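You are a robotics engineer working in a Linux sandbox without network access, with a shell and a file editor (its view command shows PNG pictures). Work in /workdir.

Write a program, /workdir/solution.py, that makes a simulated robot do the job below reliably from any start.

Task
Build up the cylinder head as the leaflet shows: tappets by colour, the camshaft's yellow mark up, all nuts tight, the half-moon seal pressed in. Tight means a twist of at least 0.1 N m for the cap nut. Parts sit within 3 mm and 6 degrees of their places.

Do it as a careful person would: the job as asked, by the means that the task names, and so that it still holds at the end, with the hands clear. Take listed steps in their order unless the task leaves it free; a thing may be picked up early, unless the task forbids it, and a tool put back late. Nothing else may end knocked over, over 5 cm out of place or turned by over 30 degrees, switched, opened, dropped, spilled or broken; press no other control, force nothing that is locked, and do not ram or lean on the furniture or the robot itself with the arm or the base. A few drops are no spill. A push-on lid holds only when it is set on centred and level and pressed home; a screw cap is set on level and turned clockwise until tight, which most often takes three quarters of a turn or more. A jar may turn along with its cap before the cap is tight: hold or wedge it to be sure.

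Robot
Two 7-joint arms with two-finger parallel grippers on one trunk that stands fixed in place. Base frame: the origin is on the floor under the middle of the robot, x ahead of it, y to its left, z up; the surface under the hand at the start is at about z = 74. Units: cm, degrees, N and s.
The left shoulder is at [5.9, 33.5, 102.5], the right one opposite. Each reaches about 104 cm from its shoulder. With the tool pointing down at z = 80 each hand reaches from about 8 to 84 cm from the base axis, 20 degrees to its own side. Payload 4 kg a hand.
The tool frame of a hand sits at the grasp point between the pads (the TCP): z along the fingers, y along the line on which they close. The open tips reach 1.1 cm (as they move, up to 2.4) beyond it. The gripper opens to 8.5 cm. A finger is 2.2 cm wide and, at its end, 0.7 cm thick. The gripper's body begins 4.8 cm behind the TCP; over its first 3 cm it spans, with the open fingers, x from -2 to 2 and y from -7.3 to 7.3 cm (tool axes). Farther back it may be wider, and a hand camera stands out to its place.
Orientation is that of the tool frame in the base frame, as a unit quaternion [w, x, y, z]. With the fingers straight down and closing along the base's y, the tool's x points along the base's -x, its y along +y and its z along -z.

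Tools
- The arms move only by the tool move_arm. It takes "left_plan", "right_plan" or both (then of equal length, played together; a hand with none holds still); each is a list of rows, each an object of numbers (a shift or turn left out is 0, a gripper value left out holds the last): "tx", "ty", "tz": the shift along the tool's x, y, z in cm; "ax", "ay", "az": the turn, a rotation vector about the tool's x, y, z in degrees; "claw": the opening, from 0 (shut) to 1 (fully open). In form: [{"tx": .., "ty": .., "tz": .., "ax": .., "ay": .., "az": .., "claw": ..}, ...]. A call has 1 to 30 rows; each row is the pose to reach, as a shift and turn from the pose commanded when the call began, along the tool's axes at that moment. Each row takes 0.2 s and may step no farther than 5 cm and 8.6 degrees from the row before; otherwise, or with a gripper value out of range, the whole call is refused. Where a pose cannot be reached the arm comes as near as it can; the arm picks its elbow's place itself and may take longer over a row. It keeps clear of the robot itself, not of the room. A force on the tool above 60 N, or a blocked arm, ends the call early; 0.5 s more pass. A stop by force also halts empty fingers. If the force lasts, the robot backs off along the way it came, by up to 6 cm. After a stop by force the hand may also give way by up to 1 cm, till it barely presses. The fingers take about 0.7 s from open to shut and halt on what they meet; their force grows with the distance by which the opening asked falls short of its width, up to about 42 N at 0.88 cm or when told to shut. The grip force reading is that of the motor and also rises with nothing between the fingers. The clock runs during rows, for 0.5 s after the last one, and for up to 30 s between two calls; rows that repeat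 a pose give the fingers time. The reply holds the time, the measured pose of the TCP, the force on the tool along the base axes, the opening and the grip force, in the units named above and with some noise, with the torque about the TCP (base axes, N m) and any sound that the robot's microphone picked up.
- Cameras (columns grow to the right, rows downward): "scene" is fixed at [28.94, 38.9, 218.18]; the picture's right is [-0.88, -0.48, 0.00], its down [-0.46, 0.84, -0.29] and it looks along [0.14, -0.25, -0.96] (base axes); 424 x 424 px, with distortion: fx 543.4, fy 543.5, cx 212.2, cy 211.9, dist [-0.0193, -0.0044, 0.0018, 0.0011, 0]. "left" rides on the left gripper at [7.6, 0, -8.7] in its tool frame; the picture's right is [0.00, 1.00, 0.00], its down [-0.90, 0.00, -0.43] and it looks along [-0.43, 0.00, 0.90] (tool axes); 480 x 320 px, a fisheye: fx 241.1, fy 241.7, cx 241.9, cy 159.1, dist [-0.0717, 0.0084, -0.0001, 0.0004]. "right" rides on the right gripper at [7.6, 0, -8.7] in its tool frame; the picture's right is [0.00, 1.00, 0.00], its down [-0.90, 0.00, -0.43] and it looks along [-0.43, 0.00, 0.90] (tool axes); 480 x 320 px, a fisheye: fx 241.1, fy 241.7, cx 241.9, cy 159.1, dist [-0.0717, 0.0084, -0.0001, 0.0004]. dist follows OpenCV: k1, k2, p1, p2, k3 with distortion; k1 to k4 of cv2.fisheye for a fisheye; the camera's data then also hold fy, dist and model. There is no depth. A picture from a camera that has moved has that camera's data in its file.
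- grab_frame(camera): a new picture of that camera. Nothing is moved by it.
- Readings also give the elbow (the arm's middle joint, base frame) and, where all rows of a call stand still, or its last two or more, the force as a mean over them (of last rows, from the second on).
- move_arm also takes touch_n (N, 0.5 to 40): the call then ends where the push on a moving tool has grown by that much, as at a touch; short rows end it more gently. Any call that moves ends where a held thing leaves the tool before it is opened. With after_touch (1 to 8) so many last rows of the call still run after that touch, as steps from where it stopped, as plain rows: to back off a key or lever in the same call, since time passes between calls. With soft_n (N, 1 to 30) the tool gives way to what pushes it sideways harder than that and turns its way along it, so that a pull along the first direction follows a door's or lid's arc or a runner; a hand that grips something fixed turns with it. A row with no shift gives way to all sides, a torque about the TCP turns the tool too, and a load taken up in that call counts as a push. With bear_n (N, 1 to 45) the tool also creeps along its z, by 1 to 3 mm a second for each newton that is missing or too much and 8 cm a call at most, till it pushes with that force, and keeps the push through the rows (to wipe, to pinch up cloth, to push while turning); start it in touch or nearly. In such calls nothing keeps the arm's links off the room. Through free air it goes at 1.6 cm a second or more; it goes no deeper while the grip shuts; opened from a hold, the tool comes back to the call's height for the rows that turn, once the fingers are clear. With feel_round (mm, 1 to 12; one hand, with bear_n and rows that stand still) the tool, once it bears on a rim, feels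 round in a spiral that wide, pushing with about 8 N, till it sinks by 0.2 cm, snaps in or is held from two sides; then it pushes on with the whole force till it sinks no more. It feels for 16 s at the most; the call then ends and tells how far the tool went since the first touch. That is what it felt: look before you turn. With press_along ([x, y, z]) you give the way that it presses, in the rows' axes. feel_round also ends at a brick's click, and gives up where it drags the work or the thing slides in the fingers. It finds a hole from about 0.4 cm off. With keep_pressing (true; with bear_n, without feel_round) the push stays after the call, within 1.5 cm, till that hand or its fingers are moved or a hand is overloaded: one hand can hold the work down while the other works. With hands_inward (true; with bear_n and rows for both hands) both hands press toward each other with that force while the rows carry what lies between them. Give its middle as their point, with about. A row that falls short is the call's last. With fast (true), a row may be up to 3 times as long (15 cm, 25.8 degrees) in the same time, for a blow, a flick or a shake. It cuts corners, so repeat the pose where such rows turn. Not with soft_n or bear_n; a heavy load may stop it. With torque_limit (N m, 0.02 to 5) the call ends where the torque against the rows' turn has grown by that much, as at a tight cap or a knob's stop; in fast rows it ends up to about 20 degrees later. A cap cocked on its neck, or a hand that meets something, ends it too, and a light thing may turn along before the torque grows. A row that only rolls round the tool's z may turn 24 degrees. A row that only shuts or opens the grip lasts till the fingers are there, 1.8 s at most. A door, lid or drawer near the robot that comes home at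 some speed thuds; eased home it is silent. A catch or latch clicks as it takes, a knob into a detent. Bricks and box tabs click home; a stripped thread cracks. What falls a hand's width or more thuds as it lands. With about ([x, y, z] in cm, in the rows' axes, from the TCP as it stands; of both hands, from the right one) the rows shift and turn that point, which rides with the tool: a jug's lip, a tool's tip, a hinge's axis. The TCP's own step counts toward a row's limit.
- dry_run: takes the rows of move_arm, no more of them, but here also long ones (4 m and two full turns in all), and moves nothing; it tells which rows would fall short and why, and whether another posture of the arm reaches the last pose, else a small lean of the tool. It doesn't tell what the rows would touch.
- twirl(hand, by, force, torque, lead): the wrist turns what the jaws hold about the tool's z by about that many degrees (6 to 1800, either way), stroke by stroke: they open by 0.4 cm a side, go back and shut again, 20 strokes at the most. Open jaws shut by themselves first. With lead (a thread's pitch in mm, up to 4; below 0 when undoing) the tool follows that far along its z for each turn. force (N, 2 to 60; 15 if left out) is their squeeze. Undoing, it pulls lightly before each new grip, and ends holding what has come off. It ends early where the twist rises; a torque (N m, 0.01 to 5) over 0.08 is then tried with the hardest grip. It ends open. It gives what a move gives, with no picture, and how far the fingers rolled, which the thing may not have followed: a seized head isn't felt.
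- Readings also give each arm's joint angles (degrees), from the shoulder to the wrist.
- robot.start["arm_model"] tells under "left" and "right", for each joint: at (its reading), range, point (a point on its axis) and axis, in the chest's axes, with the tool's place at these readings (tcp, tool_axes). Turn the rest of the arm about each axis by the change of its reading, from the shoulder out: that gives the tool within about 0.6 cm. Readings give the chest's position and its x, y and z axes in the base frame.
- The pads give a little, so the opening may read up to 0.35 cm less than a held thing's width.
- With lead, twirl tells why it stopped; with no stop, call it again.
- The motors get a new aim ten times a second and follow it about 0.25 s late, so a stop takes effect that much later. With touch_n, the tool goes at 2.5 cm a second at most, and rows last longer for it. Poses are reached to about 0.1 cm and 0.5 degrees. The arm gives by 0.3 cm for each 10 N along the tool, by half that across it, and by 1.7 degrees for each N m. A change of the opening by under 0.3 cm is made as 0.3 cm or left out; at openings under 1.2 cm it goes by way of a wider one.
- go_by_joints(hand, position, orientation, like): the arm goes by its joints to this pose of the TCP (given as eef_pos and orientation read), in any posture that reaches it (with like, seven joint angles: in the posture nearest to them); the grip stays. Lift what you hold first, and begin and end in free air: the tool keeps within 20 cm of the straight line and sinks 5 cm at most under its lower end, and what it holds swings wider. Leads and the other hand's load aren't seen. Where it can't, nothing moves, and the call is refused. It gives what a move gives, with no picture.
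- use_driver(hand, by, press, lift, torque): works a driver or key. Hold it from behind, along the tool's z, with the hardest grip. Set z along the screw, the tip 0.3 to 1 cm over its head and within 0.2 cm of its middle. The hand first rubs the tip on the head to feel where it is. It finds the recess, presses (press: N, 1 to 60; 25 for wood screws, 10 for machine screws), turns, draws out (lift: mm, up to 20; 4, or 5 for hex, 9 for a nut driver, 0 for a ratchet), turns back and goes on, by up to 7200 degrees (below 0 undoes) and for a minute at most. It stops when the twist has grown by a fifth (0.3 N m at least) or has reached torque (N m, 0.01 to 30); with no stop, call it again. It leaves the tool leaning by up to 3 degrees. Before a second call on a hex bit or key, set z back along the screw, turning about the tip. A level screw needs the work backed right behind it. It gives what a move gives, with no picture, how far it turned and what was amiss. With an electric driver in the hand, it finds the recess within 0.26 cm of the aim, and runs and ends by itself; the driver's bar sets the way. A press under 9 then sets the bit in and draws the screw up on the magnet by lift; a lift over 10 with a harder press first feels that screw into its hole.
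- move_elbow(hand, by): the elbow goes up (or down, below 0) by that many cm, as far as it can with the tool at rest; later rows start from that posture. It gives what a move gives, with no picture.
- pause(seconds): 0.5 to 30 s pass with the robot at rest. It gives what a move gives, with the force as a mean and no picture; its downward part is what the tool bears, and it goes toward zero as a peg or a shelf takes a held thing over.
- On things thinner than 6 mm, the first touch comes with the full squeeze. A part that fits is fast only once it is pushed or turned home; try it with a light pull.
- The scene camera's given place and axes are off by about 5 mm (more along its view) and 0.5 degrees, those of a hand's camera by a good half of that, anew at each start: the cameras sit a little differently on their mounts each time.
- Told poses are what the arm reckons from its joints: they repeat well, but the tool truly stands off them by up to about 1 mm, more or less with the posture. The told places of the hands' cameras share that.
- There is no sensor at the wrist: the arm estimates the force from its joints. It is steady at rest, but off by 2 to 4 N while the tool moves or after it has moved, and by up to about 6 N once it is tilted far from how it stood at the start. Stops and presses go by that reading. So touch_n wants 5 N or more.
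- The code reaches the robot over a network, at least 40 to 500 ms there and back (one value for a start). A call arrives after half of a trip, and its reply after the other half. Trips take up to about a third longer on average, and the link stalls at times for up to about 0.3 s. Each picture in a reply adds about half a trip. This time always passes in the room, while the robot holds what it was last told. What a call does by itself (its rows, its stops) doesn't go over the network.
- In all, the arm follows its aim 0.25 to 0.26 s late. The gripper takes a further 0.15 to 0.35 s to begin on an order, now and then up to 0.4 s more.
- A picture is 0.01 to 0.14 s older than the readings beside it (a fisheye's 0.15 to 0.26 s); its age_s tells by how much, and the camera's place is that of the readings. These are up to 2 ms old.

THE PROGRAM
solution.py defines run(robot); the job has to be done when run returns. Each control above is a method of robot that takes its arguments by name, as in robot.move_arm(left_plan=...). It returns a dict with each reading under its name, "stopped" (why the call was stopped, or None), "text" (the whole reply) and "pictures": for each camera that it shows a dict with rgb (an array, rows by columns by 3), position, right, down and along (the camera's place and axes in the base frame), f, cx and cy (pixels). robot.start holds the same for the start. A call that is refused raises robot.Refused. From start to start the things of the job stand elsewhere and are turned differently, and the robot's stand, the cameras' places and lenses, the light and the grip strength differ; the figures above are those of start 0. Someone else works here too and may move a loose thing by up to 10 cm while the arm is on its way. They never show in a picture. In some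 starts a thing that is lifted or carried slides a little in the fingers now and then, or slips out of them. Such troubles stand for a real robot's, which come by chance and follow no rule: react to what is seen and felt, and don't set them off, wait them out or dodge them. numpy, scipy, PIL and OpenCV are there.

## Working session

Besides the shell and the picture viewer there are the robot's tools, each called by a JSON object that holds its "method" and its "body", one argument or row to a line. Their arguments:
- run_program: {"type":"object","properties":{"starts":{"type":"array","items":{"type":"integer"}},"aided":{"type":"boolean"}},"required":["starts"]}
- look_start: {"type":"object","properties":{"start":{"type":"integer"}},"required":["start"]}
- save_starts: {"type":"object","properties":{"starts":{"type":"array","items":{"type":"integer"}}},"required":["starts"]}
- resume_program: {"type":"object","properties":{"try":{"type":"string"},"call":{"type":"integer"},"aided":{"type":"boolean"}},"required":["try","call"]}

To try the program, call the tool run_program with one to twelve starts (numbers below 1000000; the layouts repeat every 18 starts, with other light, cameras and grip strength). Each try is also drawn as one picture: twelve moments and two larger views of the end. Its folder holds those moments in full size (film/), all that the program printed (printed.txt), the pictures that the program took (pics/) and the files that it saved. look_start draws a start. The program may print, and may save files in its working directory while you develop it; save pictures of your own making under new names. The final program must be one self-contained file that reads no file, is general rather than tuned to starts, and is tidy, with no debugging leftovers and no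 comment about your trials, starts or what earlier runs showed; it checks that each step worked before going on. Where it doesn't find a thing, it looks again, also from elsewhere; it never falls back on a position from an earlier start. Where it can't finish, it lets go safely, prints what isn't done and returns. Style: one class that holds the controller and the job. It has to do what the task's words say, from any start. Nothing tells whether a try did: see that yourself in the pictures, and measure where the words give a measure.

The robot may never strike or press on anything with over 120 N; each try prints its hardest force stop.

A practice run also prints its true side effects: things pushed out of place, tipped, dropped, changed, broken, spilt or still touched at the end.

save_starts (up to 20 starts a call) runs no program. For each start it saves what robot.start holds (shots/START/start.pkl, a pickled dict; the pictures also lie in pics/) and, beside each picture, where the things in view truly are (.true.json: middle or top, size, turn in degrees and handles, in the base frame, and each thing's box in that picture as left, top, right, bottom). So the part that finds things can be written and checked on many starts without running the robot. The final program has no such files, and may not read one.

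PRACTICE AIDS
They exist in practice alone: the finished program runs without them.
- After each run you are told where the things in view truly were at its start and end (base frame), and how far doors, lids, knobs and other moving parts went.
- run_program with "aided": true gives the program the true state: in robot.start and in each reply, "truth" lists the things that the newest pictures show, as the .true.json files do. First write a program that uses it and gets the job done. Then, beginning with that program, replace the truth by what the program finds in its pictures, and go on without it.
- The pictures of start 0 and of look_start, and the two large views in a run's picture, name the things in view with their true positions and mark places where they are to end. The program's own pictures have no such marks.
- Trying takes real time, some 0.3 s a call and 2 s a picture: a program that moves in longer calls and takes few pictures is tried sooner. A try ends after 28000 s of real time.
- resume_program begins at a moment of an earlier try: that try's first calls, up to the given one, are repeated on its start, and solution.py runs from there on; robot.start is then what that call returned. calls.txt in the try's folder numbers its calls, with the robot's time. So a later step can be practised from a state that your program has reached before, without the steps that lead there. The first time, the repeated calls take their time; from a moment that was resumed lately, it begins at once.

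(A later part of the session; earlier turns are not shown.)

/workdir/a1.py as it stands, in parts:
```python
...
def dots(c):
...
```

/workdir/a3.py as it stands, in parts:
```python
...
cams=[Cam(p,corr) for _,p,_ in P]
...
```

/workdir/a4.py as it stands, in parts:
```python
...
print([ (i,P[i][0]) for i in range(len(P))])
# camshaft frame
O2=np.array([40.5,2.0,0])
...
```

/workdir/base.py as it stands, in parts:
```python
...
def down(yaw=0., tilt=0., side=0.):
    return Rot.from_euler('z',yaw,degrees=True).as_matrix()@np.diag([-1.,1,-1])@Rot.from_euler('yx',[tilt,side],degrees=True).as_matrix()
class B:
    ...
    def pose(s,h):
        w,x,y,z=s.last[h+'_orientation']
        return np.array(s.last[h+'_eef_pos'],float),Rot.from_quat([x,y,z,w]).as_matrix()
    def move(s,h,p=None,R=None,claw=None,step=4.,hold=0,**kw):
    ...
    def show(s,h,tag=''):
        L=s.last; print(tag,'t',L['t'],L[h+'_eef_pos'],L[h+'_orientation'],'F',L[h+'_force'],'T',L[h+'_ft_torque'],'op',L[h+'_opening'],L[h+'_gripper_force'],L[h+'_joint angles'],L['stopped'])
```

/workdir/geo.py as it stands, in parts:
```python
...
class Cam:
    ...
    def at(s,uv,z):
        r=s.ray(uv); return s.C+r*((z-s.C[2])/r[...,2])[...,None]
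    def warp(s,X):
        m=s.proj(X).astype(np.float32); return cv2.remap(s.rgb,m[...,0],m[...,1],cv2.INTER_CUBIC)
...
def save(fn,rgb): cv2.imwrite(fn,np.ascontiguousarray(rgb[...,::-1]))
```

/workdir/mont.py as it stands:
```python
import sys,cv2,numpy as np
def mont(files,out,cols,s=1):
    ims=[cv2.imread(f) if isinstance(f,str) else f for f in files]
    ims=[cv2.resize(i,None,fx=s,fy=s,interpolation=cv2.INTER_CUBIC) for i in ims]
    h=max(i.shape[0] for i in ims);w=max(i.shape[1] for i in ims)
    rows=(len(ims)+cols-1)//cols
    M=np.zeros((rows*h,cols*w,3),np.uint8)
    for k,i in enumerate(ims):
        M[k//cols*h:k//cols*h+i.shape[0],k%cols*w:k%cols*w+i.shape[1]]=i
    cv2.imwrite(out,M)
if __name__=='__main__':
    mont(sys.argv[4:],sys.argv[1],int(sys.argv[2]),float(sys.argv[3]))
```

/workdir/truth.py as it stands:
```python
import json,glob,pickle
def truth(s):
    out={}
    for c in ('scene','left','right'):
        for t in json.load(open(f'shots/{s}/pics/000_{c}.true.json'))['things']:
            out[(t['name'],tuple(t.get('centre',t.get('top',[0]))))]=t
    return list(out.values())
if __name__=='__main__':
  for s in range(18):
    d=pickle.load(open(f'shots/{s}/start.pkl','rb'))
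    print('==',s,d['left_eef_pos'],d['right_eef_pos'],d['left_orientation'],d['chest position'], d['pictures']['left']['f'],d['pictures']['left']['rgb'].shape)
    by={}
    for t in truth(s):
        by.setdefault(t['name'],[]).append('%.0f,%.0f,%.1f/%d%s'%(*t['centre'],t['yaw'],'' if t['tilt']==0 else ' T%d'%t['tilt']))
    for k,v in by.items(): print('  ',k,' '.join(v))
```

View /workdir/v/a.png

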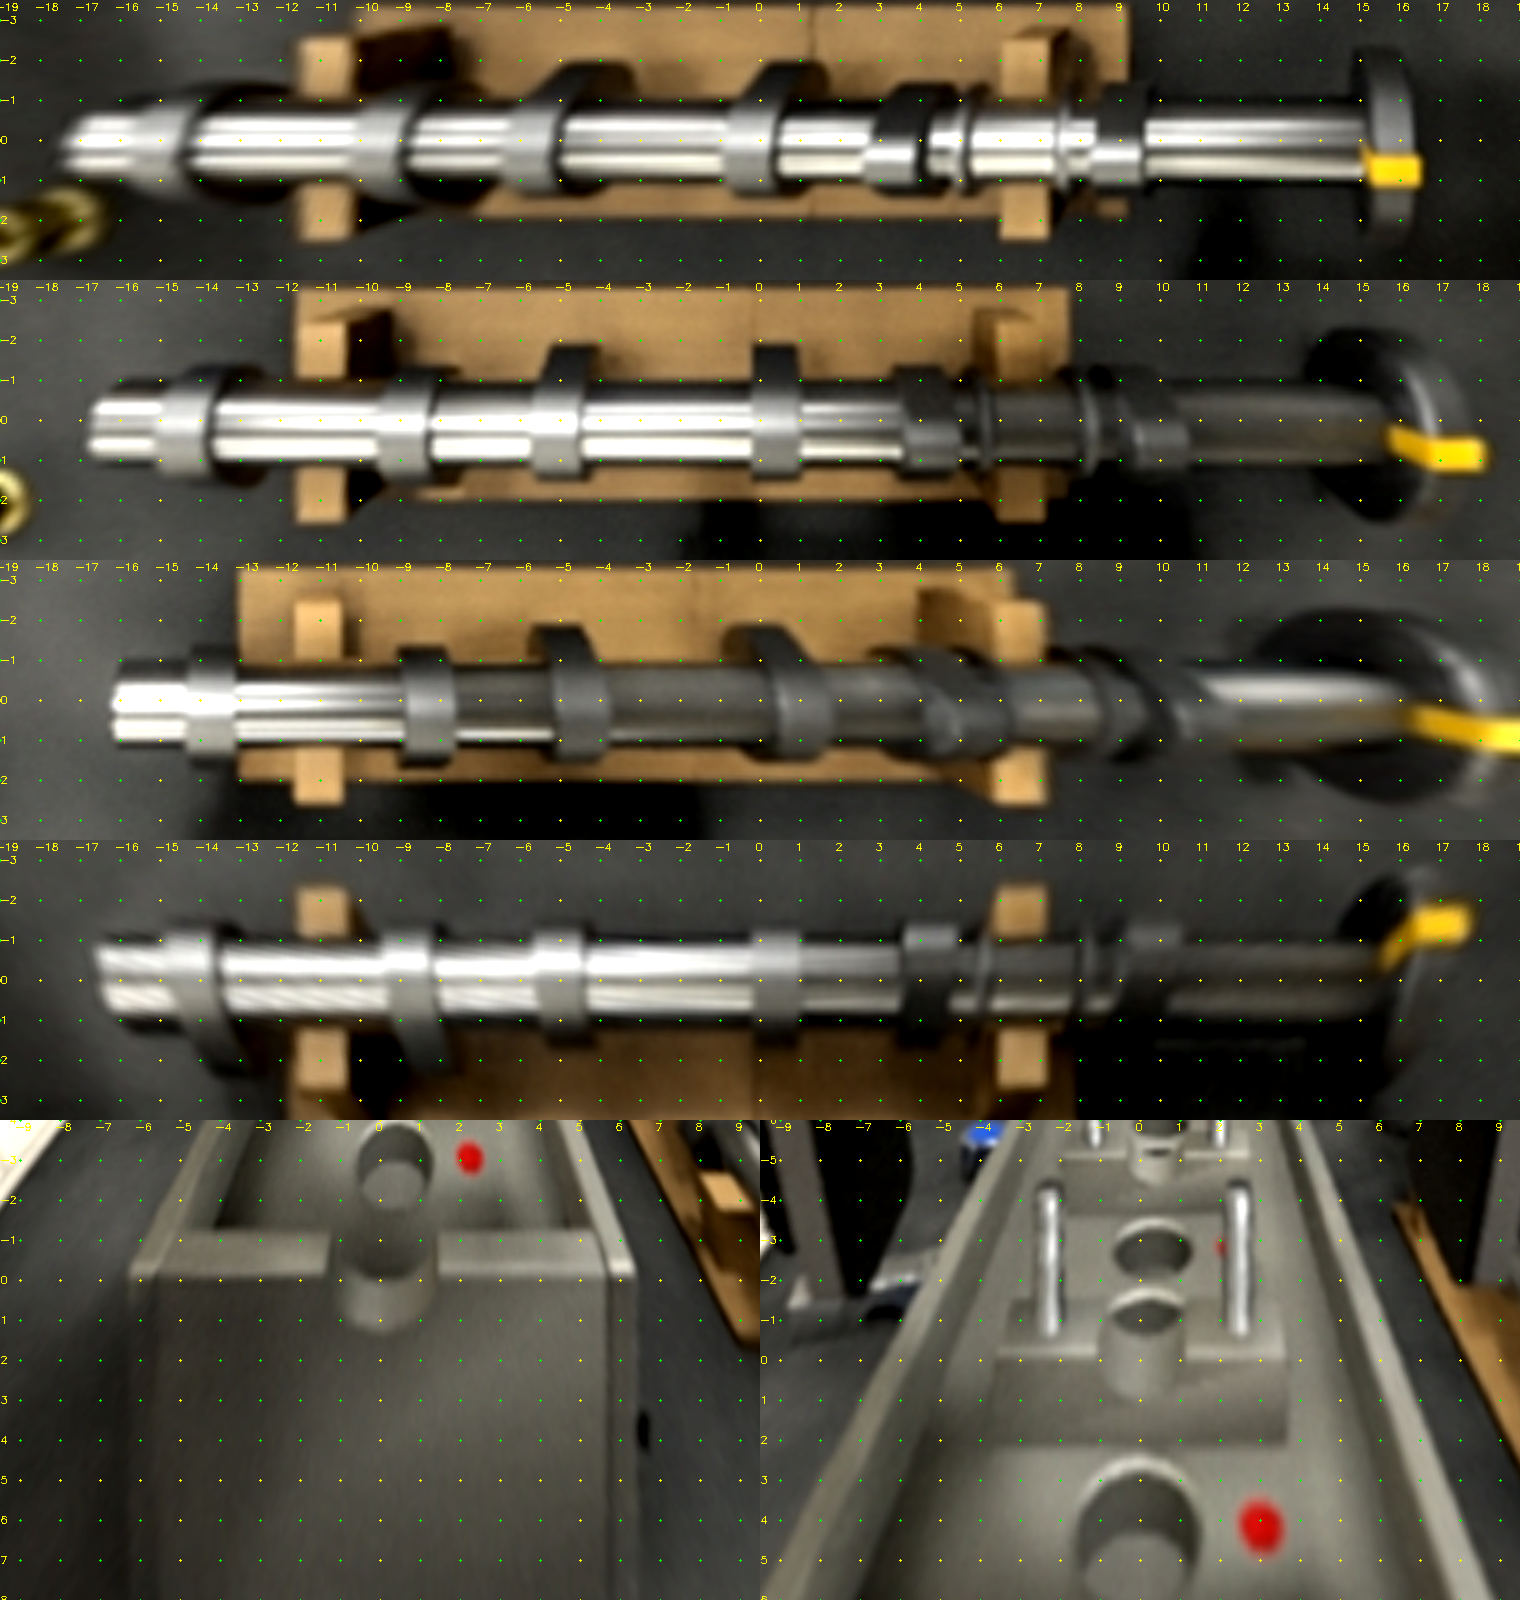

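```bash
cd /workdir
cat > a5.py <<'E'
from truth import *
import numpy as np, cv2
im=np.full((1000,1500,3),255,np.uint8); S=11
def px(u,v): return (int(750-u*S),int(650-v*S))
cv2.rectangle(im,px(-16,-6.4),px(16,6.4),(0,0,0),1)
cv2.rectangle(im,px(-13.8,-17),px(18.2,-15),(0,0,0),1)
for s in range(18):
    T=truth(s); c=[t for t in T if t['name']=='camshaft'][0]
    if c['tilt']: continue
    a=np.radians(c['yaw']+90); V=np.array([np.cos(a),np.sin(a)]);U=np.array([-V[1],V[0]])
    O=np.array(c['centre'][:2])-2.2*U+16*V
    o=[]
    for t in T:
        d=np.array(t['centre'][:2])-O;u,v=d@U,d@V
        gap=np.hypot(max(abs(u)-16,0),max(abs(v)-6.4,0))
        n=t['name']
        if n=='camshaft':continue
        if gap<6: o.append('%s(%.1f,%.1f,%d) gap %.1f'%(n[:7],u,v,(t['yaw']-np.degrees(a))%180,gap))
        col={'inlet tappet':(255,0,0),'exhaust tappet':(0,0,255),'cap nut':(0,150,150),'bearing cap':(80,80,80)}.get(n,(0,120,255))
        if n=='bearing cap':
            y=np.radians(t['yaw'])-a+np.pi/2; e=3.7*np.array([np.sin(y),np.cos(y)])
            cv2.line(im,px(u-e[0],v-e[1]),px(u+e[0],v+e[1]),col,3)
        else: cv2.circle(im,px(u,v),int(t['size'][0]/2*S),col,1)
        cv2.putText(im,str(s),px(u+.5,v-.3),0,.35,(0,100,0))
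    print(s,O.round(1),round(np.degrees(a)),o)
cv2.imwrite('v/a.png',im[150:950])
E
python3 a5.py
```

```text
0 [55.4 -4.3] -15 ['inlet t(18.8,-1.5,43) gap 2.8', 'inlet t(15.1,11.4,31) gap 5.0', 'bearing(-21.2,9.0,98) gap 5.8', 'cap nut(-20.3,-5.2,65) gap 4.3']
1 [51.7  0.5] 10 ['inlet t(19.1,4.3,14) gap 3.1', 'bearing(-20.7,-0.5,8) gap 4.7', 'cap nut(-18.2,4.1,13) gap 2.2']
2 [62.6 -4. ] -8 ['bearing(-21.2,7.4,98) gap 5.3', 'cap nut(-18.1,-1.5,93) gap 2.1']
3 [57.2  1.1] -2 ['bearing(5.1,10.9,77) gap 4.5', 'cap nut(-21.7,-7.5,39) gap 5.8', 'cap nut(-19.6,1.6,129) gap 3.6']
4 [53.5 -2.2] 6 ['bearing(-18.5,7.6,136) gap 2.7', 'cap nut(-18.5,-9.2,141) gap 3.8']
5 [55.2 -3.7] -14 ['inlet t(12.1,11.5,90) gap 5.1', 'cap nut(-21.4,2.1,151) gap 5.4', 'cap nut(-17.6,0.8,173) gap 1.6']
6 [52.6 -8.4] 5 ['bearing(-14.2,10.1,171) gap 3.7', 'cap nut(-18.4,1.9,85) gap 2.4', 'cap nut(-21.2,-2.4,126) gap 5.2']
7 [47.7  9.1] 3 ['cap nut(-18.7,-1.8,113) gap 2.7']
8 [56.3 14.1] 13 ['inlet t(18.0,1.7,57) gap 2.0', 'cap nut(-19.6,7.4,170) gap 3.8', 'cap nut(-19.3,-4.4,52) gap 3.3']
9 [ 55.9 -14.5] -10 ['cap nut(-18.6,2.6,121) gap 2.6', 'cap nut(-18.8,-7.0,11) gap 2.8']
10 [63.5  3.1] -11 ['cap nut(-21.2,-7.7,8) gap 5.4', 'cap nut(-20.2,1.2,133) gap 4.2']
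13 [55.5 -6.2] -5 []
14 [ 56.5 -10.6] 12 ['inlet t(17.8,1.8,23) gap 1.8', 'bearing(1.5,12.2,0) gap 5.8']
15 [53.1 12.7] 13 ['inlet t(17.6,-9.5,43) gap 3.5', 'inlet t(17.1,9.1,6) gap 2.9', 'cap nut(-21.6,-1.5,168) gap 5.6']
16 [54.6 -3.4] -2 ['inlet t(18.1,-2.8,172) gap 2.1', 'cap nut(-6.4,-10.1,70) gap 3.7', 'cap nut(-15.9,-7.6,156) gap 1.2', 'cap nut(-21.7,0.0,45) gap 5.7']
17 [63.1  0.2] -9 ['inlet t(19.6,11.2,113) gap 6.0', 'bearing(-18.7,8.0,65) gap 3.1', 'cap nut(-19.1,-11.5,142) gap 6.0', 'cap nut(-21.1,1.0,78) gap 5.1']
```

View /workdir/v/a.png

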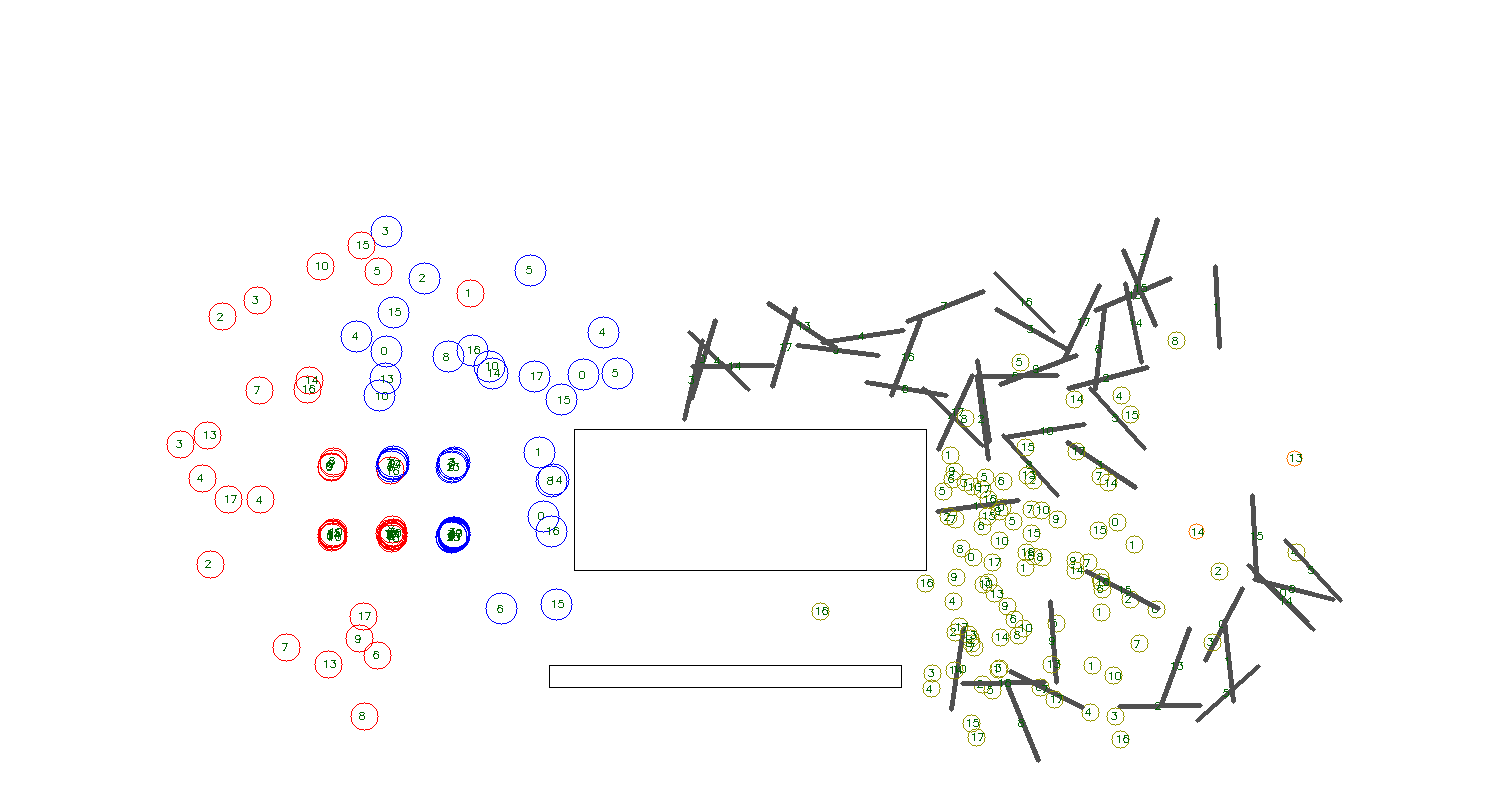

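```bash
cd /workdir; cat > e2.py <<'E'
O=np.array([55.461,-4.231,0]);U=np.array([.2573,.9663,0]);V=np.array([.9663,-.2573,0]);HY=-14.91
def W(u,v,z): return O+u*U+v*V+[0,0,z]
def run(robot):
    b=B(robot); P=[]; T0=time.time()
    def snap(h,tag):
        r=robot.grab_frame(camera=h); b.last=r; b.show(h,tag); P.append((tag,dict(r['pictures'][h]),b.pose(h)))
    h='left'
    b.move(h,[40,30,100],down(0))
    for i in range(3):
        b.last=robot.pause(seconds=.5); b.show(h,'still')
    for d in (.05,.05,.05,-.05,-.05):
        b.move(h,b.pose(h)[0]+[d,0,0]); b.show(h,'step')
    for w in (8.5,4,1.5):
        b.move(h,[40,32,79],down(0),claw=w/8.5,hold=4)
        b.move(h,[40,32,74],step=.25,touch_n=6); b.show(h,'touch %s'%w); print(b.last['text'].split('\n')[-3:])
    b.move(h,[40,30,100],down(0),claw=1)
    b.move(h,[35,5,100],down(0))
    R=down(0,0,0); R=Rot.from_euler('x',50,degrees=True).as_matrix()@down(90)
    b.move('right',[35,-22,104],down(0))
    b.move('right',[35,-19,101],Rot.from_euler('x',80,degrees=True).as_matrix()@down(0)); snap('right','side')
    b.move(h,R=down(90),claw=.3); snap('right','front')
    b.move('right',[35,-30,106],down(0))
    b.move(h,[62,33.3,95],down(75),claw=4/8.5); snap(h,'pre')
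    b.move(h,[62,33.3,84]); snap(h,'pre2')
    b.move(h,[62,33.3,79.0]);  b.move(h,[62,33.3,79.0],claw=2.4/8.5,hold=5); snap(h,'grip')
    b.move(h,[62,33.3,95]); snap(h,'held')
    b.move(h,W(6.2,0,95)); snap(h,'over')
    b.move(h,W(6.2,0,87));b.move(h,W(6.2,0,86.6)); snap(h,'over2')
    b.move(h,W(6.2,0,83.5),step=.2,touch_n=7); snap(h,'in'); print(b.last['text'])
    b.move(h,claw=3.6/8.5,hold=4); snap(h,'open')
    b.move(h,W(6.2,0,93)); snap(h,'after')
    pickle.dump(P,open('views.pkl','wb')); print(time.time()-T0)
E
cat base.py e2.py > solution.py
```

```text
(no output)
```

{"method": "run_program", "body": {
  "starts": [0]
}}

```text
start 0: the program crashed; ended at 40 s after 20 calls; force stops 0; side effects: none; picture: runs/004_start0/film.png
truly, at the start (base frame, cm): inlet tappet middle [77.0, 24.2, 75.3], turned -68.0 degrees; exhaust tappet middle [62.0, 33.3, 76.1], turned -105.0 degrees; inlet tappet middle [58.8, 14.3, 75.3], turned 28.0 degrees; exhaust tappet middle [68.2, 31.7, 76.1], turned -105.0 degrees; inlet tappet middle [70.3, 7.4, 75.3], turned -164.0 degrees; exhaust tappet middle [60.6, 28.0, 76.1], turned -105.0 degrees; camshaft middle [40.5, 2.0, 77.4], turned -105.0 degrees; bearing cap middle [58.6, -27.1, 75.0], turned -97.0 degrees; bearing cap middle [33.3, -43.0, 75.0], turned -132.0 degrees; bearing cap middle [68.8, -3.5, 75.0], turned -122.0 degrees; cap nut middle [48.8, -26.3, 74.7], turned 10.0 degrees; cap nut middle [45.1, -22.5, 74.7], turned -130.0 degrees; cap nut middle [38.0, -20.4, 74.7], turned -19.0 degrees; cap nut middle [32.1, -25.4, 74.7], turned -49.0 degrees; cap nut middle [44.8, -36.0, 74.7], turned 22.0 degrees; cap nut middle [36.2, -37.4, 74.7], turned 58.0 degrees
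truly, at the end (base frame, cm): inlet tappet middle [77.0, 24.2, 75.3], turned -68.0 degrees; exhaust tappet middle [62.0, 33.3, 76.1], turned -105.0 degrees; inlet tappet middle [58.8, 14.3, 75.3], turned 28.0 degrees; exhaust tappet middle [68.2, 31.7, 76.1], turned -105.0 degrees; inlet tappet middle [70.3, 7.4, 75.3], turned -164.0 degrees; exhaust tappet middle [60.6, 28.0, 76.1], turned -105.0 degrees; camshaft middle [40.5, 2.0, 77.4], turned -105.0 degrees; bearing cap middle [58.6, -27.1, 75.0], turned -97.0 degrees; bearing cap middle [33.3, -43.0, 75.0], turned -132.0 degrees; bearing cap middle [68.8, -3.5, 75.0], turned -122.0 degrees; cap nut middle [48.8, -26.3, 74.7], turned 10.0 degrees; cap nut middle [45.1, -22.5, 74.7], turned -130.0 degrees; cap nut middle [38.0, -20.4, 74.7], turned -19.0 degrees; cap nut middle [32.1, -25.4, 74.7], turned -49.0 degrees; cap nut middle [44.8, -36.0, 74.7], turned 22.0 degrees; cap nut middle [36.2, -37.4, 74.7], turned 58.0 degrees
ar along as the tool got
['chest position: [-0.0, -0.02, 102.48]', 'chest axes: [[1.0, 0.0, 0.0], [0.0, 1.0, 0.0], [0.0, 0.0, 1.0]]', "stopped in row 18 (left hand): the force on the tool changed by as much as was asked; the commanded pose now lies on the row's line, as far along as the tool got"]
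touch 4 t 25.0 [40.04, 32.0, 76.25] [-0.001, 0.0, 1.0, -0.001] F [-0.6, 0.5, 1.4] T [-0.14, -0.02, -0.04] op 4.04 0.1 [-15.0, 37.6, -22.5, 125.8, 36.2, 23.1, 142.9] stopped in row 13 (left hand): the force on the tool changed by as much as was asked; the commanded pose now lies on the row's line, as far along as the tool got
['chest position: [-0.0, -0.02, 102.48]', 'chest axes: [[1.0, 0.0, 0.0], [0.0, 1.0, 0.0], [0.0, 0.0, 1.0]]', "stopped in row 13 (left hand): the force on the tool changed by as much as was asked; the commanded pose now lies on the row's line, as far along as the tool got"]
touch 1.5 t 30.1 [40.05, 32.01, 76.43] [-0.002, 0.001, 1.0, -0.001] F [-1.4, 0.1, 0.6] T [-0.09, -0.09, -0.12] op 1.52 0.1 [-15.6, 37.4, -23.3, 125.7, 36.6, 23.6, 142.5] stopped in row 12 (left hand): the force on the tool changed by as much as was asked; the commanded pose now lies on the row's line, as far along as the tool got
['chest position: [-0.0, -0.02, 102.48]', 'chest axes: [[1.0, 0.0, 0.0], [0.0, 1.0, 0.0], [0.0, 0.0, 1.0]]', "stopped in row 12 (left hand): the force on the tool changed by as much as was asked; the commanded pose now lies on the row's line, as far along as the tool got"]
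Traceback (most recent call last):
  File "solution.py", line 51, in run
    b.move('right',[35,-19,101],Rot.from_euler('x',80,degrees=True).as_matrix()@down(0)); snap('right','side')
                                                                                          ~~~~^^^^^^^^^^^^^^^^
  File "solution.py", line 37, in snap
    r=robot.grab_frame(camera=h); b.last=r; b.show(h,tag); P.append((tag,dict(r['pictures'][h]),b.pose(h)))
                                            ~~~~~~^^^^^^^
  File "solution.py", line 31, in show
    L=s.last; print(tag,'t',L['t'],L[h+'_eef_pos'],L[h+'_orientation'],'F',L[h+'_force'],'T',L[h+'_ft_torque'],'op',L[h+'_opening'],L[h+'_gripper_force'],L[h+'_joint angles'],L['stopped'])
                            ~^^^^^
KeyError: 't'
```

```bash
cd /workdir; grep -v '^\[' runs/004_start0/printed.txt | cut -c1-200 | head -11; sed -i 's/r=robot.grab_frame(camera=h); b.last=r;/r=robot.grab_frame(camera=h);/' e2.py; python3 - <<'E'
s=open('e2.py').read()
a=s.index("    for i in range(3)"); b=s.index("    b.move(h,[40,30,100],down(0),claw=1)")
open('e2.py','w').write(s[:a]+s[b:])
E
cat base.py e2.py > solution.py
```

```text
still t 3.6 [40.1, 30.01, 99.97] [0.001, 0.0, 1.0, 0.0] F [-2.2, 0.9, -1.0] T [-0.34, -0.38, 0.05] op 8.52 0.1 [-30.4, 11.3, -41.5, 106.1, 8.2, 65.6, 166.1] None
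still t 4.9 [40.1, 30.01, 99.97] [0.001, 0.0, 1.0, 0.0] F [-2.3, 0.9, -1.1] T [-0.35, -0.39, 0.04] op 8.52 0.1 [-30.4, 11.3, -41.5, 106.1, 8.2, 65.6, 166.1] None
still t 6.3 [40.1, 30.01, 99.97] [0.001, 0.0, 1.0, 0.0] F [-2.2, 1.0, -1.1] T [-0.35, -0.38, 0.05] op 8.52 0.0 [-30.4, 11.3, -41.5, 106.1, 8.2, 65.6, 166.1] None
step t 8.1 [40.1, 30.01, 99.97] [0.001, 0.0, 1.0, 0.0] F [-2.3, 0.9, -1.1] T [-0.34, -0.37, 0.04] op 8.52 0.1 [-30.4, 11.3, -41.5, 106.1, 8.2, 65.6, 166.1] None
step t 9.1 [40.1, 30.01, 99.97] [0.001, 0.0, 1.0, 0.0] F [-2.2, 0.9, -1.1] T [-0.35, -0.37, 0.05] op 8.52 0.1 [-30.4, 11.3, -41.5, 106.1, 8.2, 65.6, 166.1] None
step t 10.2 [40.1, 30.01, 99.97] [0.001, 0.0, 1.0, 0.0] F [-2.2, 1.0, -1.0] T [-0.36, -0.37, 0.05] op 8.52 0.1 [-30.4, 11.3, -41.5, 106.1, 8.2, 65.6, 166.1] None
step t 11.2 [40.1, 30.01, 99.97] [0.001, 0.0, 1.0, 0.0] F [-2.2, 1.0, -1.1] T [-0.35, -0.37, 0.04] op 8.52 0.0 [-30.4, 11.3, -41.5, 106.1, 8.2, 65.6, 166.1] None
step t 12.3 [40.1, 30.01, 99.97] [0.001, 0.0, 1.0, 0.0] F [-2.3, 1.0, -1.1] T [-0.35, -0.38, 0.04] op 8.52 0.0 [-30.4, 11.3, -41.5, 106.1, 8.2, 65.6, 166.1] None
touch 8.5 t 19.7 [40.01, 32.03, 75.09] [0.0, 0.0, 1.0, 0.0] F [-0.9, 1.2, 0.3] T [-0.17, -0.17, 0.0] op 8.52 0.4 [-12.8, 38.8, -19.4, 126.4, 37.1, 20.2, 142.0] stopped in row 18 (left hand): the force
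touch 4 t 25.0 [40.04, 32.0, 76.25] [-0.001, 0.0, 1.0, -0.001] F [-0.6, 0.5, 1.4] T [-0.14, -0.02, -0.04] op 4.04 0.1 [-15.0, 37.6, -22.5, 125.8, 36.2, 23.1, 142.9] stopped in row 13 (left hand): the 
touch 1.5 t 30.1 [40.05, 32.01, 76.43] [-0.002, 0.001, 1.0, -0.001] F [-1.4, 0.1, 0.6] T [-0.09, -0.09, -0.12] op 1.52 0.1 [-15.6, 37.4, -23.3, 125.7, 36.6, 23.6, 142.5] stopped in row 12 (left hand):
```

{"method": "run_program", "body": {
  "starts": [0]
}}

```text
start 0: the program ran to its end; ended at 46 s after 29 calls; force stops 0; side effects: none; picture: runs/005_start0/film.png
truly, at the start (base frame, cm): inlet tappet middle [77.0, 24.2, 75.3], turned -68.0 degrees; exhaust tappet middle [62.0, 33.3, 76.1], turned -105.0 degrees; inlet tappet middle [58.8, 14.3, 75.3], turned 28.0 degrees; exhaust tappet middle [68.2, 31.7, 76.1], turned -105.0 degrees; inlet tappet middle [70.3, 7.4, 75.3], turned -164.0 degrees; exhaust tappet middle [60.6, 28.0, 76.1], turned -105.0 degrees; camshaft middle [40.5, 2.0, 77.4], turned -105.0 degrees; bearing cap middle [58.6, -27.1, 75.0], turned -97.0 degrees; bearing cap middle [33.3, -43.0, 75.0], turned -132.0 degrees; bearing cap middle [68.8, -3.5, 75.0], turned -122.0 degrees; cap nut middle [48.8, -26.3, 74.7], turned 10.0 degrees; cap nut middle [45.1, -22.5, 74.7], turned -130.0 degrees; cap nut middle [38.0, -20.4, 74.7], turned -19.0 degrees; cap nut middle [32.1, -25.4, 74.7], turned -49.0 degrees; cap nut middle [44.8, -36.0, 74.7], turned 22.0 degrees; cap nut middle [36.2, -37.4, 74.7], turned 58.0 degrees
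truly, at the end (base frame, cm): inlet tappet middle [77.0, 24.2, 75.3], turned -68.0 degrees; exhaust tappet middle [57.0, 1.8, 81.4], turned -105.0 degrees; inlet tappet middle [58.8, 14.3, 75.3], turned 28.0 degrees; exhaust tappet middle [68.2, 31.7, 76.1], turned -105.0 degrees; inlet tappet middle [70.3, 7.4, 75.3], turned -164.0 degrees; exhaust tappet middle [60.6, 28.0, 76.1], turned -105.0 degrees; camshaft middle [40.5, 2.0, 77.4], turned -105.0 degrees; bearing cap middle [58.6, -27.1, 75.0], turned -97.0 degrees; bearing cap middle [33.3, -43.0, 75.0], turned -132.0 degrees; bearing cap middle [68.8, -3.5, 75.0], turned -122.0 degrees; cap nut middle [48.8, -26.3, 74.7], turned 10.0 degrees; cap nut middle [45.1, -22.5, 74.7], turned -130.0 degrees; cap nut middle [38.0, -20.4, 74.7], turned -19.0 degrees; cap nut middle [32.1, -25.4, 74.7], turned -49.0 degrees; cap nut middle [44.8, -36.0, 74.7], turned 22.0 degrees; cap nut middle [36.2, -37.4, 74.7], turned 58.0 degrees
.04 0.0 [-11.2, 39.8, -20.9, 69.3, 13.9, 72.9, 95.6] None
pre2 t 22.4 [61.95, 33.24, 84.06] [0.002, -0.611, 0.792, -0.002] F [0.1, -0.4, -1.3] T [0.27, 0.01, -0.22] op 4.04 0.1 [-10.8, 46.6, -19.2, 78.3, 16.4, 57.6, 93.2] None
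grip t 27.8 [61.92, 33.23, 79.01] [0.002, -0.611, 0.792, -0.002] F [0.1, 0.9, -0.9] T [-0.15, -0.03, -0.12] op 2.68 19.6 [-10.3, 50.6, -18.1, 80.6, 17.9, 51.3, 92.0] None
held t 30.0 [62.01, 33.32, 94.97] [0.001, -0.611, 0.792, -0.001] F [-0.5, -0.3, -1.7] T [-0.03, -0.06, -0.16] op 2.68 20.1 [-11.5, 40.0, -21.4, 69.2, 14.2, 73.0, 95.3] None
over t 33.0 [56.9, 1.76, 94.95] [0.003, -0.611, 0.792, -0.001] F [-0.9, 0.8, -2.9] T [-0.14, -0.4, -0.16] op 2.68 19.5 [22.4, 45.3, -20.9, 58.9, 15.4, 78.0, 64.1] None
over2 t 35.8 [57.0, 1.72, 86.67] [0.002, -0.611, 0.792, -0.002] F [0.3, 0.8, -0.4] T [-0.1, 0.2, -0.07] op 2.68 20.1 [22.0, 49.6, -20.0, 66.5, 16.7, 66.4, 62.7] None
in t 40.2 [57.02, 1.79, 84.29] [0.002, -0.611, 0.792, -0.002] F [-1.5, 0.4, 0.7] T [0.06, -0.1, -0.1] op 2.68 19.6 [22.0, 51.1, -19.7, 68.1, 17.2, 63.3, 62.3] stopped in row 15 (left hand): the force on the tool changed by as much as was asked; the commanded pose now lies on the row's line, as far along as the tool got
t: 40.2
left_eef_pos: [57.02, 1.79, 84.29]
left_orientation: [0.002, -0.611, 0.792, -0.002]
left_force: [-1.5, 0.4, 0.7]
left_ft_torque: [0.06, -0.1, -0.1]
left_opening: 2.68
left_gripper_force: 19.6
left_joint angles: [22.0, 51.1, -19.7, 68.1, 17.2, 63.3, 62.3]
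left_elbow: [36.5, 21.3, 129.09]
right_eef_pos: [35.01, -30.02, 105.93]
right_orientation: [-0.001, 0.002, 1.0, 0.002]
right_force: [0.9, 1.5, 0.5]
right_ft_torque: [-0.34, 0.21, 0.0]
right_opening: 8.52
right_gripper_force: 0.0
right_joint angles: [-70.9, 23.3, -101.6, 104.3, 22.9, 81.4, 144.5]
right_elbow: [9.99, -48.6, 141.4]
left joints allow a turn about the tool's z of: [130.0, -280.0]
chest position: [-0.0, -0.02, 102.48]
chest axes: [[1.0, 0.0, 0.0], [0.0, 1.0, 0.0], [0.0, 0.0, 1.0]]
stopped in row 15 (left hand): the force on the tool changed by as much as was asked; the commanded pose now lies on the row's line, as far along as the tool got
open t 43.0 [57.03, 1.79, 84.29] [0.002, -0.611, 0.792, -0.002] F [-1.2, 0.4, 0.3] T [0.06, -0.12, -0.09] op 3.56 0.0 [22.0, 51.1, -19.7, 68.1, 17.2, 63.3, 62.3] None
after t 44.9 [57.05, 1.82, 92.98] [0.002, -0.61, 0.792, -0.002] F [0.1, 0.5, -1.7] T [-0.13, 0.02, -0.11] op 3.56 0.0 [22.0, 46.2, -20.9, 61.0, 15.6, 75.0, 64.0] None
36.68088984489441
```

```bash
cd /workdir; cat > a6.py <<'E'
from geo import *
P=pickle.load(open('runs/005_start0/views.pkl','rb'))
print([p[0] for p in P])
def crop(i): return cv2.resize(P[i][1]['rgb'][120:320,140:340],None,fx=2,fy=2,interpolation=cv2.INTER_CUBIC)
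a=np.hstack([crop(i) for i in (3,4,5,6)]); b=np.hstack([crop(i) for i in (7,8,9,10)])
ims=[]
for i,yaw in ((0,0),(1,90)):
    c=Cam(P[i][1]); s=20
    A,Bv=np.meshgrid(np.arange(-20,20,1/s),np.arange(-24,5,1/s))
    X=np.stack([35-A,5+0*A,100-Bv],-1); im=c.warp(X)
    im=(255*(im/255.)**.6).astype(np.uint8)
    for x in range(-20,20,2):
        for y in range(-24,5,2): cv2.circle(im,((x+20)*s,(y+24)*s),1,(0,255,0) if x%10 and y%10 else (255,0,0),-1)
    ims.append(im)
save('v/a.png',np.vstack([a,b,np.hstack(ims)]))
E
python3 a6.py
```

```text
['side', 'front', 'pre', 'pre2', 'grip', 'held', 'over', 'over2', 'in', 'open', 'after']
```

View /workdir/v/a.png

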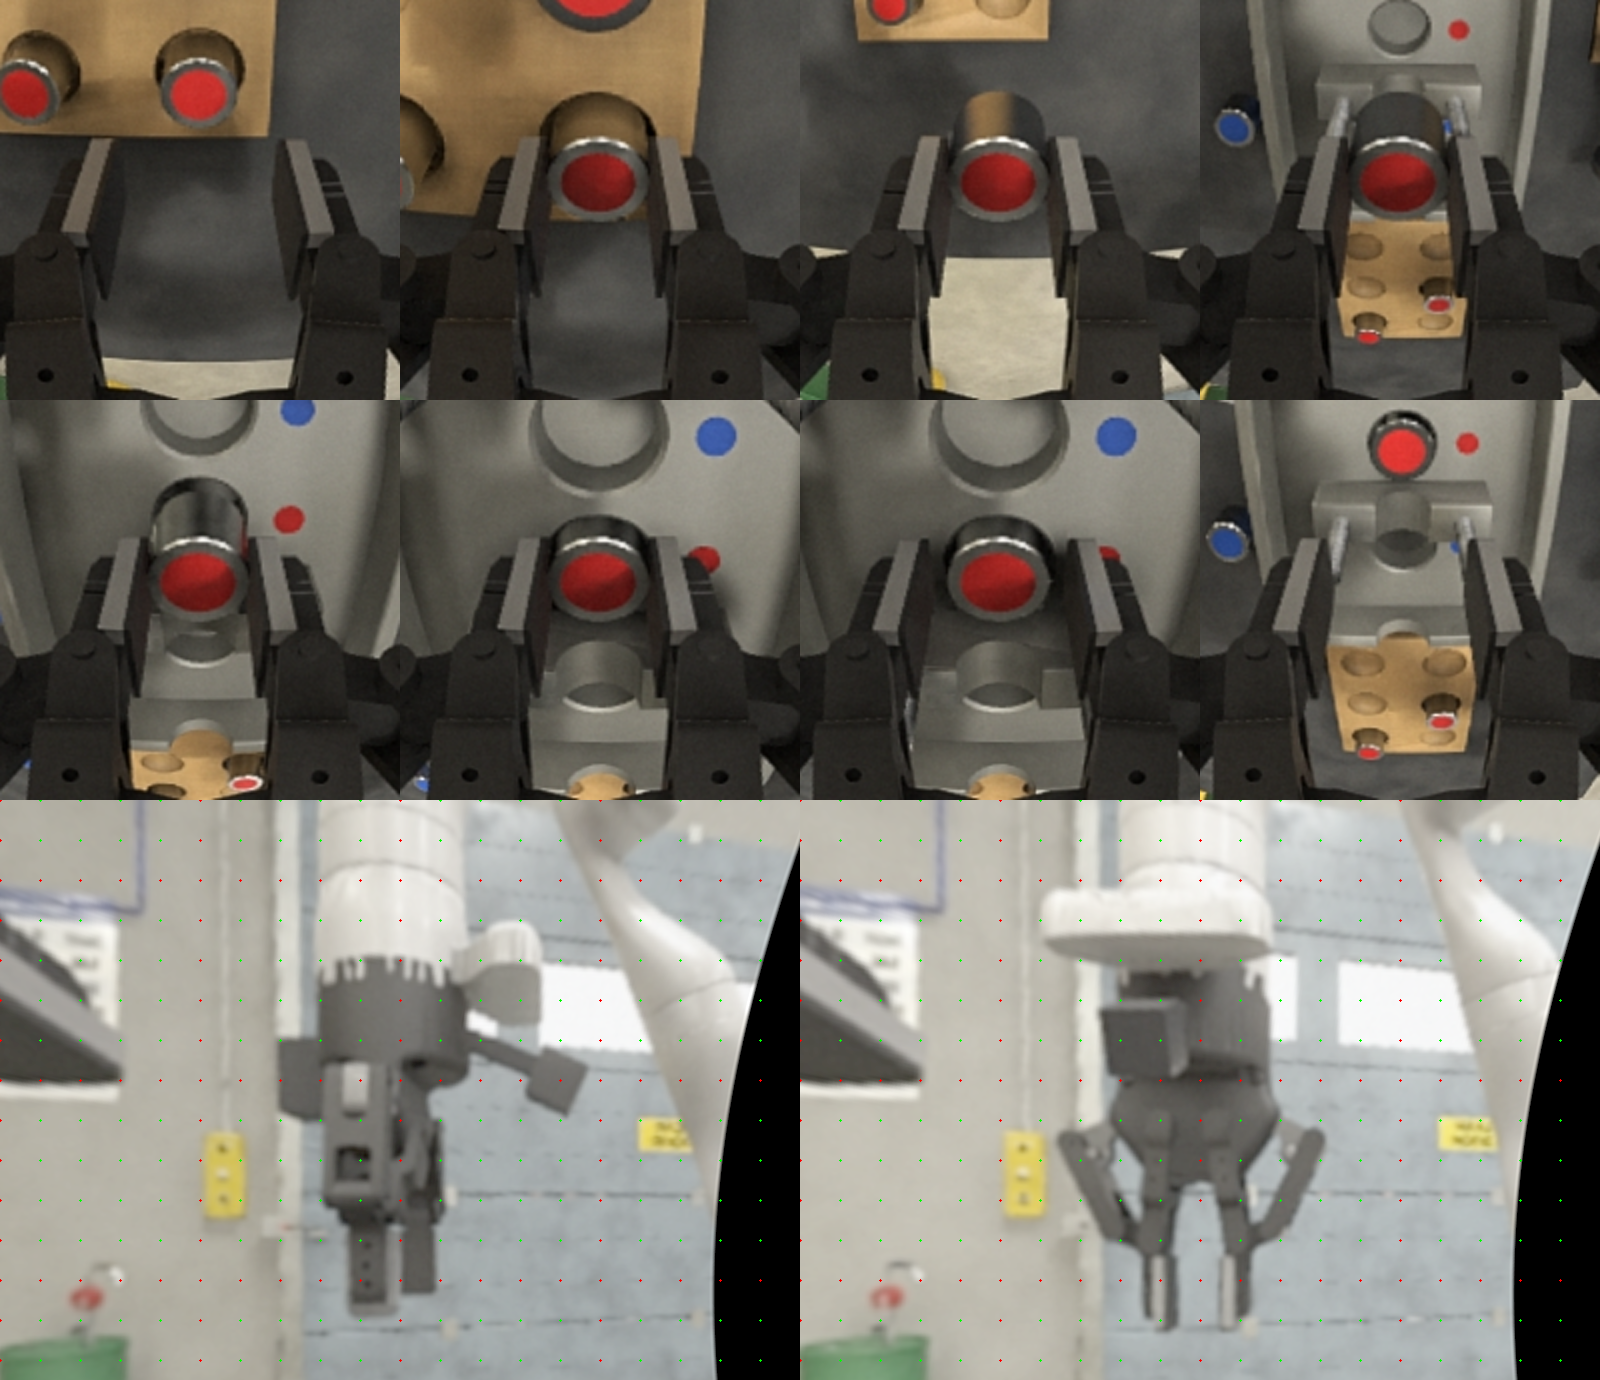

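```bash
cd /workdir
cat > a7.py <<'E'
from a3 import *
c=cams[19]; im=c.rgb.astype(float); m=(im[...,0]-im[...,1]>50)&(im[...,1]>im[...,2]); m[:,:150]=0;m[:,300:]=0
yy,xx=np.nonzero(m); X=c.at(np.c_[xx,yy],75.8); mu=X.mean(0); w,v=np.linalg.eigh(np.cov(X[:,:2].T)); print(mu,np.degrees(np.arctan2(v[1,1],v[0,1])),np.ptp((X[:,:2]-mu[:2])@v,axis=0))
E
python3 a7.py
```

```text
[ 53.297 -52.289  75.8  ] 165.1706110144762 [1.758 3.857]
```

```bash
cd /workdir; cat > e3.py <<'E'
O=np.array([55.461,-4.231,0]);U=np.array([.2573,.9663,0]);V=np.array([.9663,-.2573,0]);HY=-14.91
def W(u,v,z): return O+u*U+v*V+[0,0,z]
def ext(w): return np.sqrt(5.71**2-(w/2-.55)**2)-3.26
def run(robot):
    b=B(robot); P=[]; T0=time.time()
    def snap(h,tag):
        r=robot.grab_frame(camera=h); b.show(h,tag); P.append((tag,dict(r['pictures'][h]),b.pose(h)))
    def tail(): print('   ',[l for l in b.last['text'].split('\n') if not l.startswith(('left_','right_','chest','t:'))])
    def pick(h,xy,tipz,yaw,w,o,tag):
        z=tipz+ext(w)
        b.move(h,[*b.pose(h)[0][:2],97]); b.move(h,[*xy,97],down(yaw),claw=o/8.5); b.move(h,[*xy,z+5]); snap(h,tag+' pre')
        b.move(h,[*xy,z],step=1.5); b.move(h,claw=0); b.show(h,'shut'); b.move(h,[*xy,97]); snap(h,tag+' held')
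    def over(h,p,yaw,tag):
        b.move(h,[p[0],p[1],97],down(yaw)); b.move(h,p+[0,0,2]);  b.move(h,p,step=1); snap(h,tag+' over')
    h='left'
    c=np.array([40.5,2.0,0])+2.2*U
    pick(h,c[:2],76.5,75,2,4,'cam')
    z=84.1-.9+ext(2)
    over(h,W(4.4,0,z+3),HY+90,'cam')
    b.move(h,W(4.4,0,z-.6),step=.2,touch_n=8); snap(h,'cam in')
    b.move(h,claw=3.2/8.5); b.move(h,W(4.4,0,97)); snap(h,'cam after'); b.move(h,[45,35,102])
    h='right'
    pick(h,(58.6,-27.1),74.4,-97,7.4,8.5,'cap1')
    z=84.5+ext(7.4)
    over(h,W(-8.8,0,z+4.3),HY-90,'cap1')
    b.move(h,W(-8.8,0,z-.6),step=.2,touch_n=8); snap(h,'cap1 in')
    b.move(h,claw=1)
    pick(h,(33.3,-43.0),75.2,-42,1.8,3.5,'cap2')
    z=85.3+ext(1.8)
    over(h,W(0,0,z+4.3),HY,'cap2')
    b.move(h,W(0,0,z-.6),step=.2,touch_n=8); snap(h,'cap2 in')
    b.move(h,claw=2.5/8.5)
    pick(h,(53.3,-52.29),75.2,165.2-180,1.7,3.5,'seal')
    z=84+ext(1.7)
    over(h,W(-15.6,0,z+2),HY,'seal')
    b.move(h,W(-15.6,0,z-1.5),step=.2,touch_n=8); snap(h,'seal in')
    b.move(h,claw=2.8/8.5);  b.move(h,W(-15.6,0,90)); snap(h,'seal rel')
    pick(h,(48.8,-26.3),74.65,10-60,1.3,3,'nut')
    z=87.85+.65+ext(1.3)
    over(h,W(-8.8,-2.45,z+.6),HY-35,'nut')
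    b.move(h,W(-8.8,-2.45,z-2.5),step=.15,touch_n=6); snap(h,'nut in'); tail()
    pickle.dump(P,open('views.pkl','wb')); print(time.time()-T0)
E
cat base.py e3.py > solution.py
```

```text
(no output)
```

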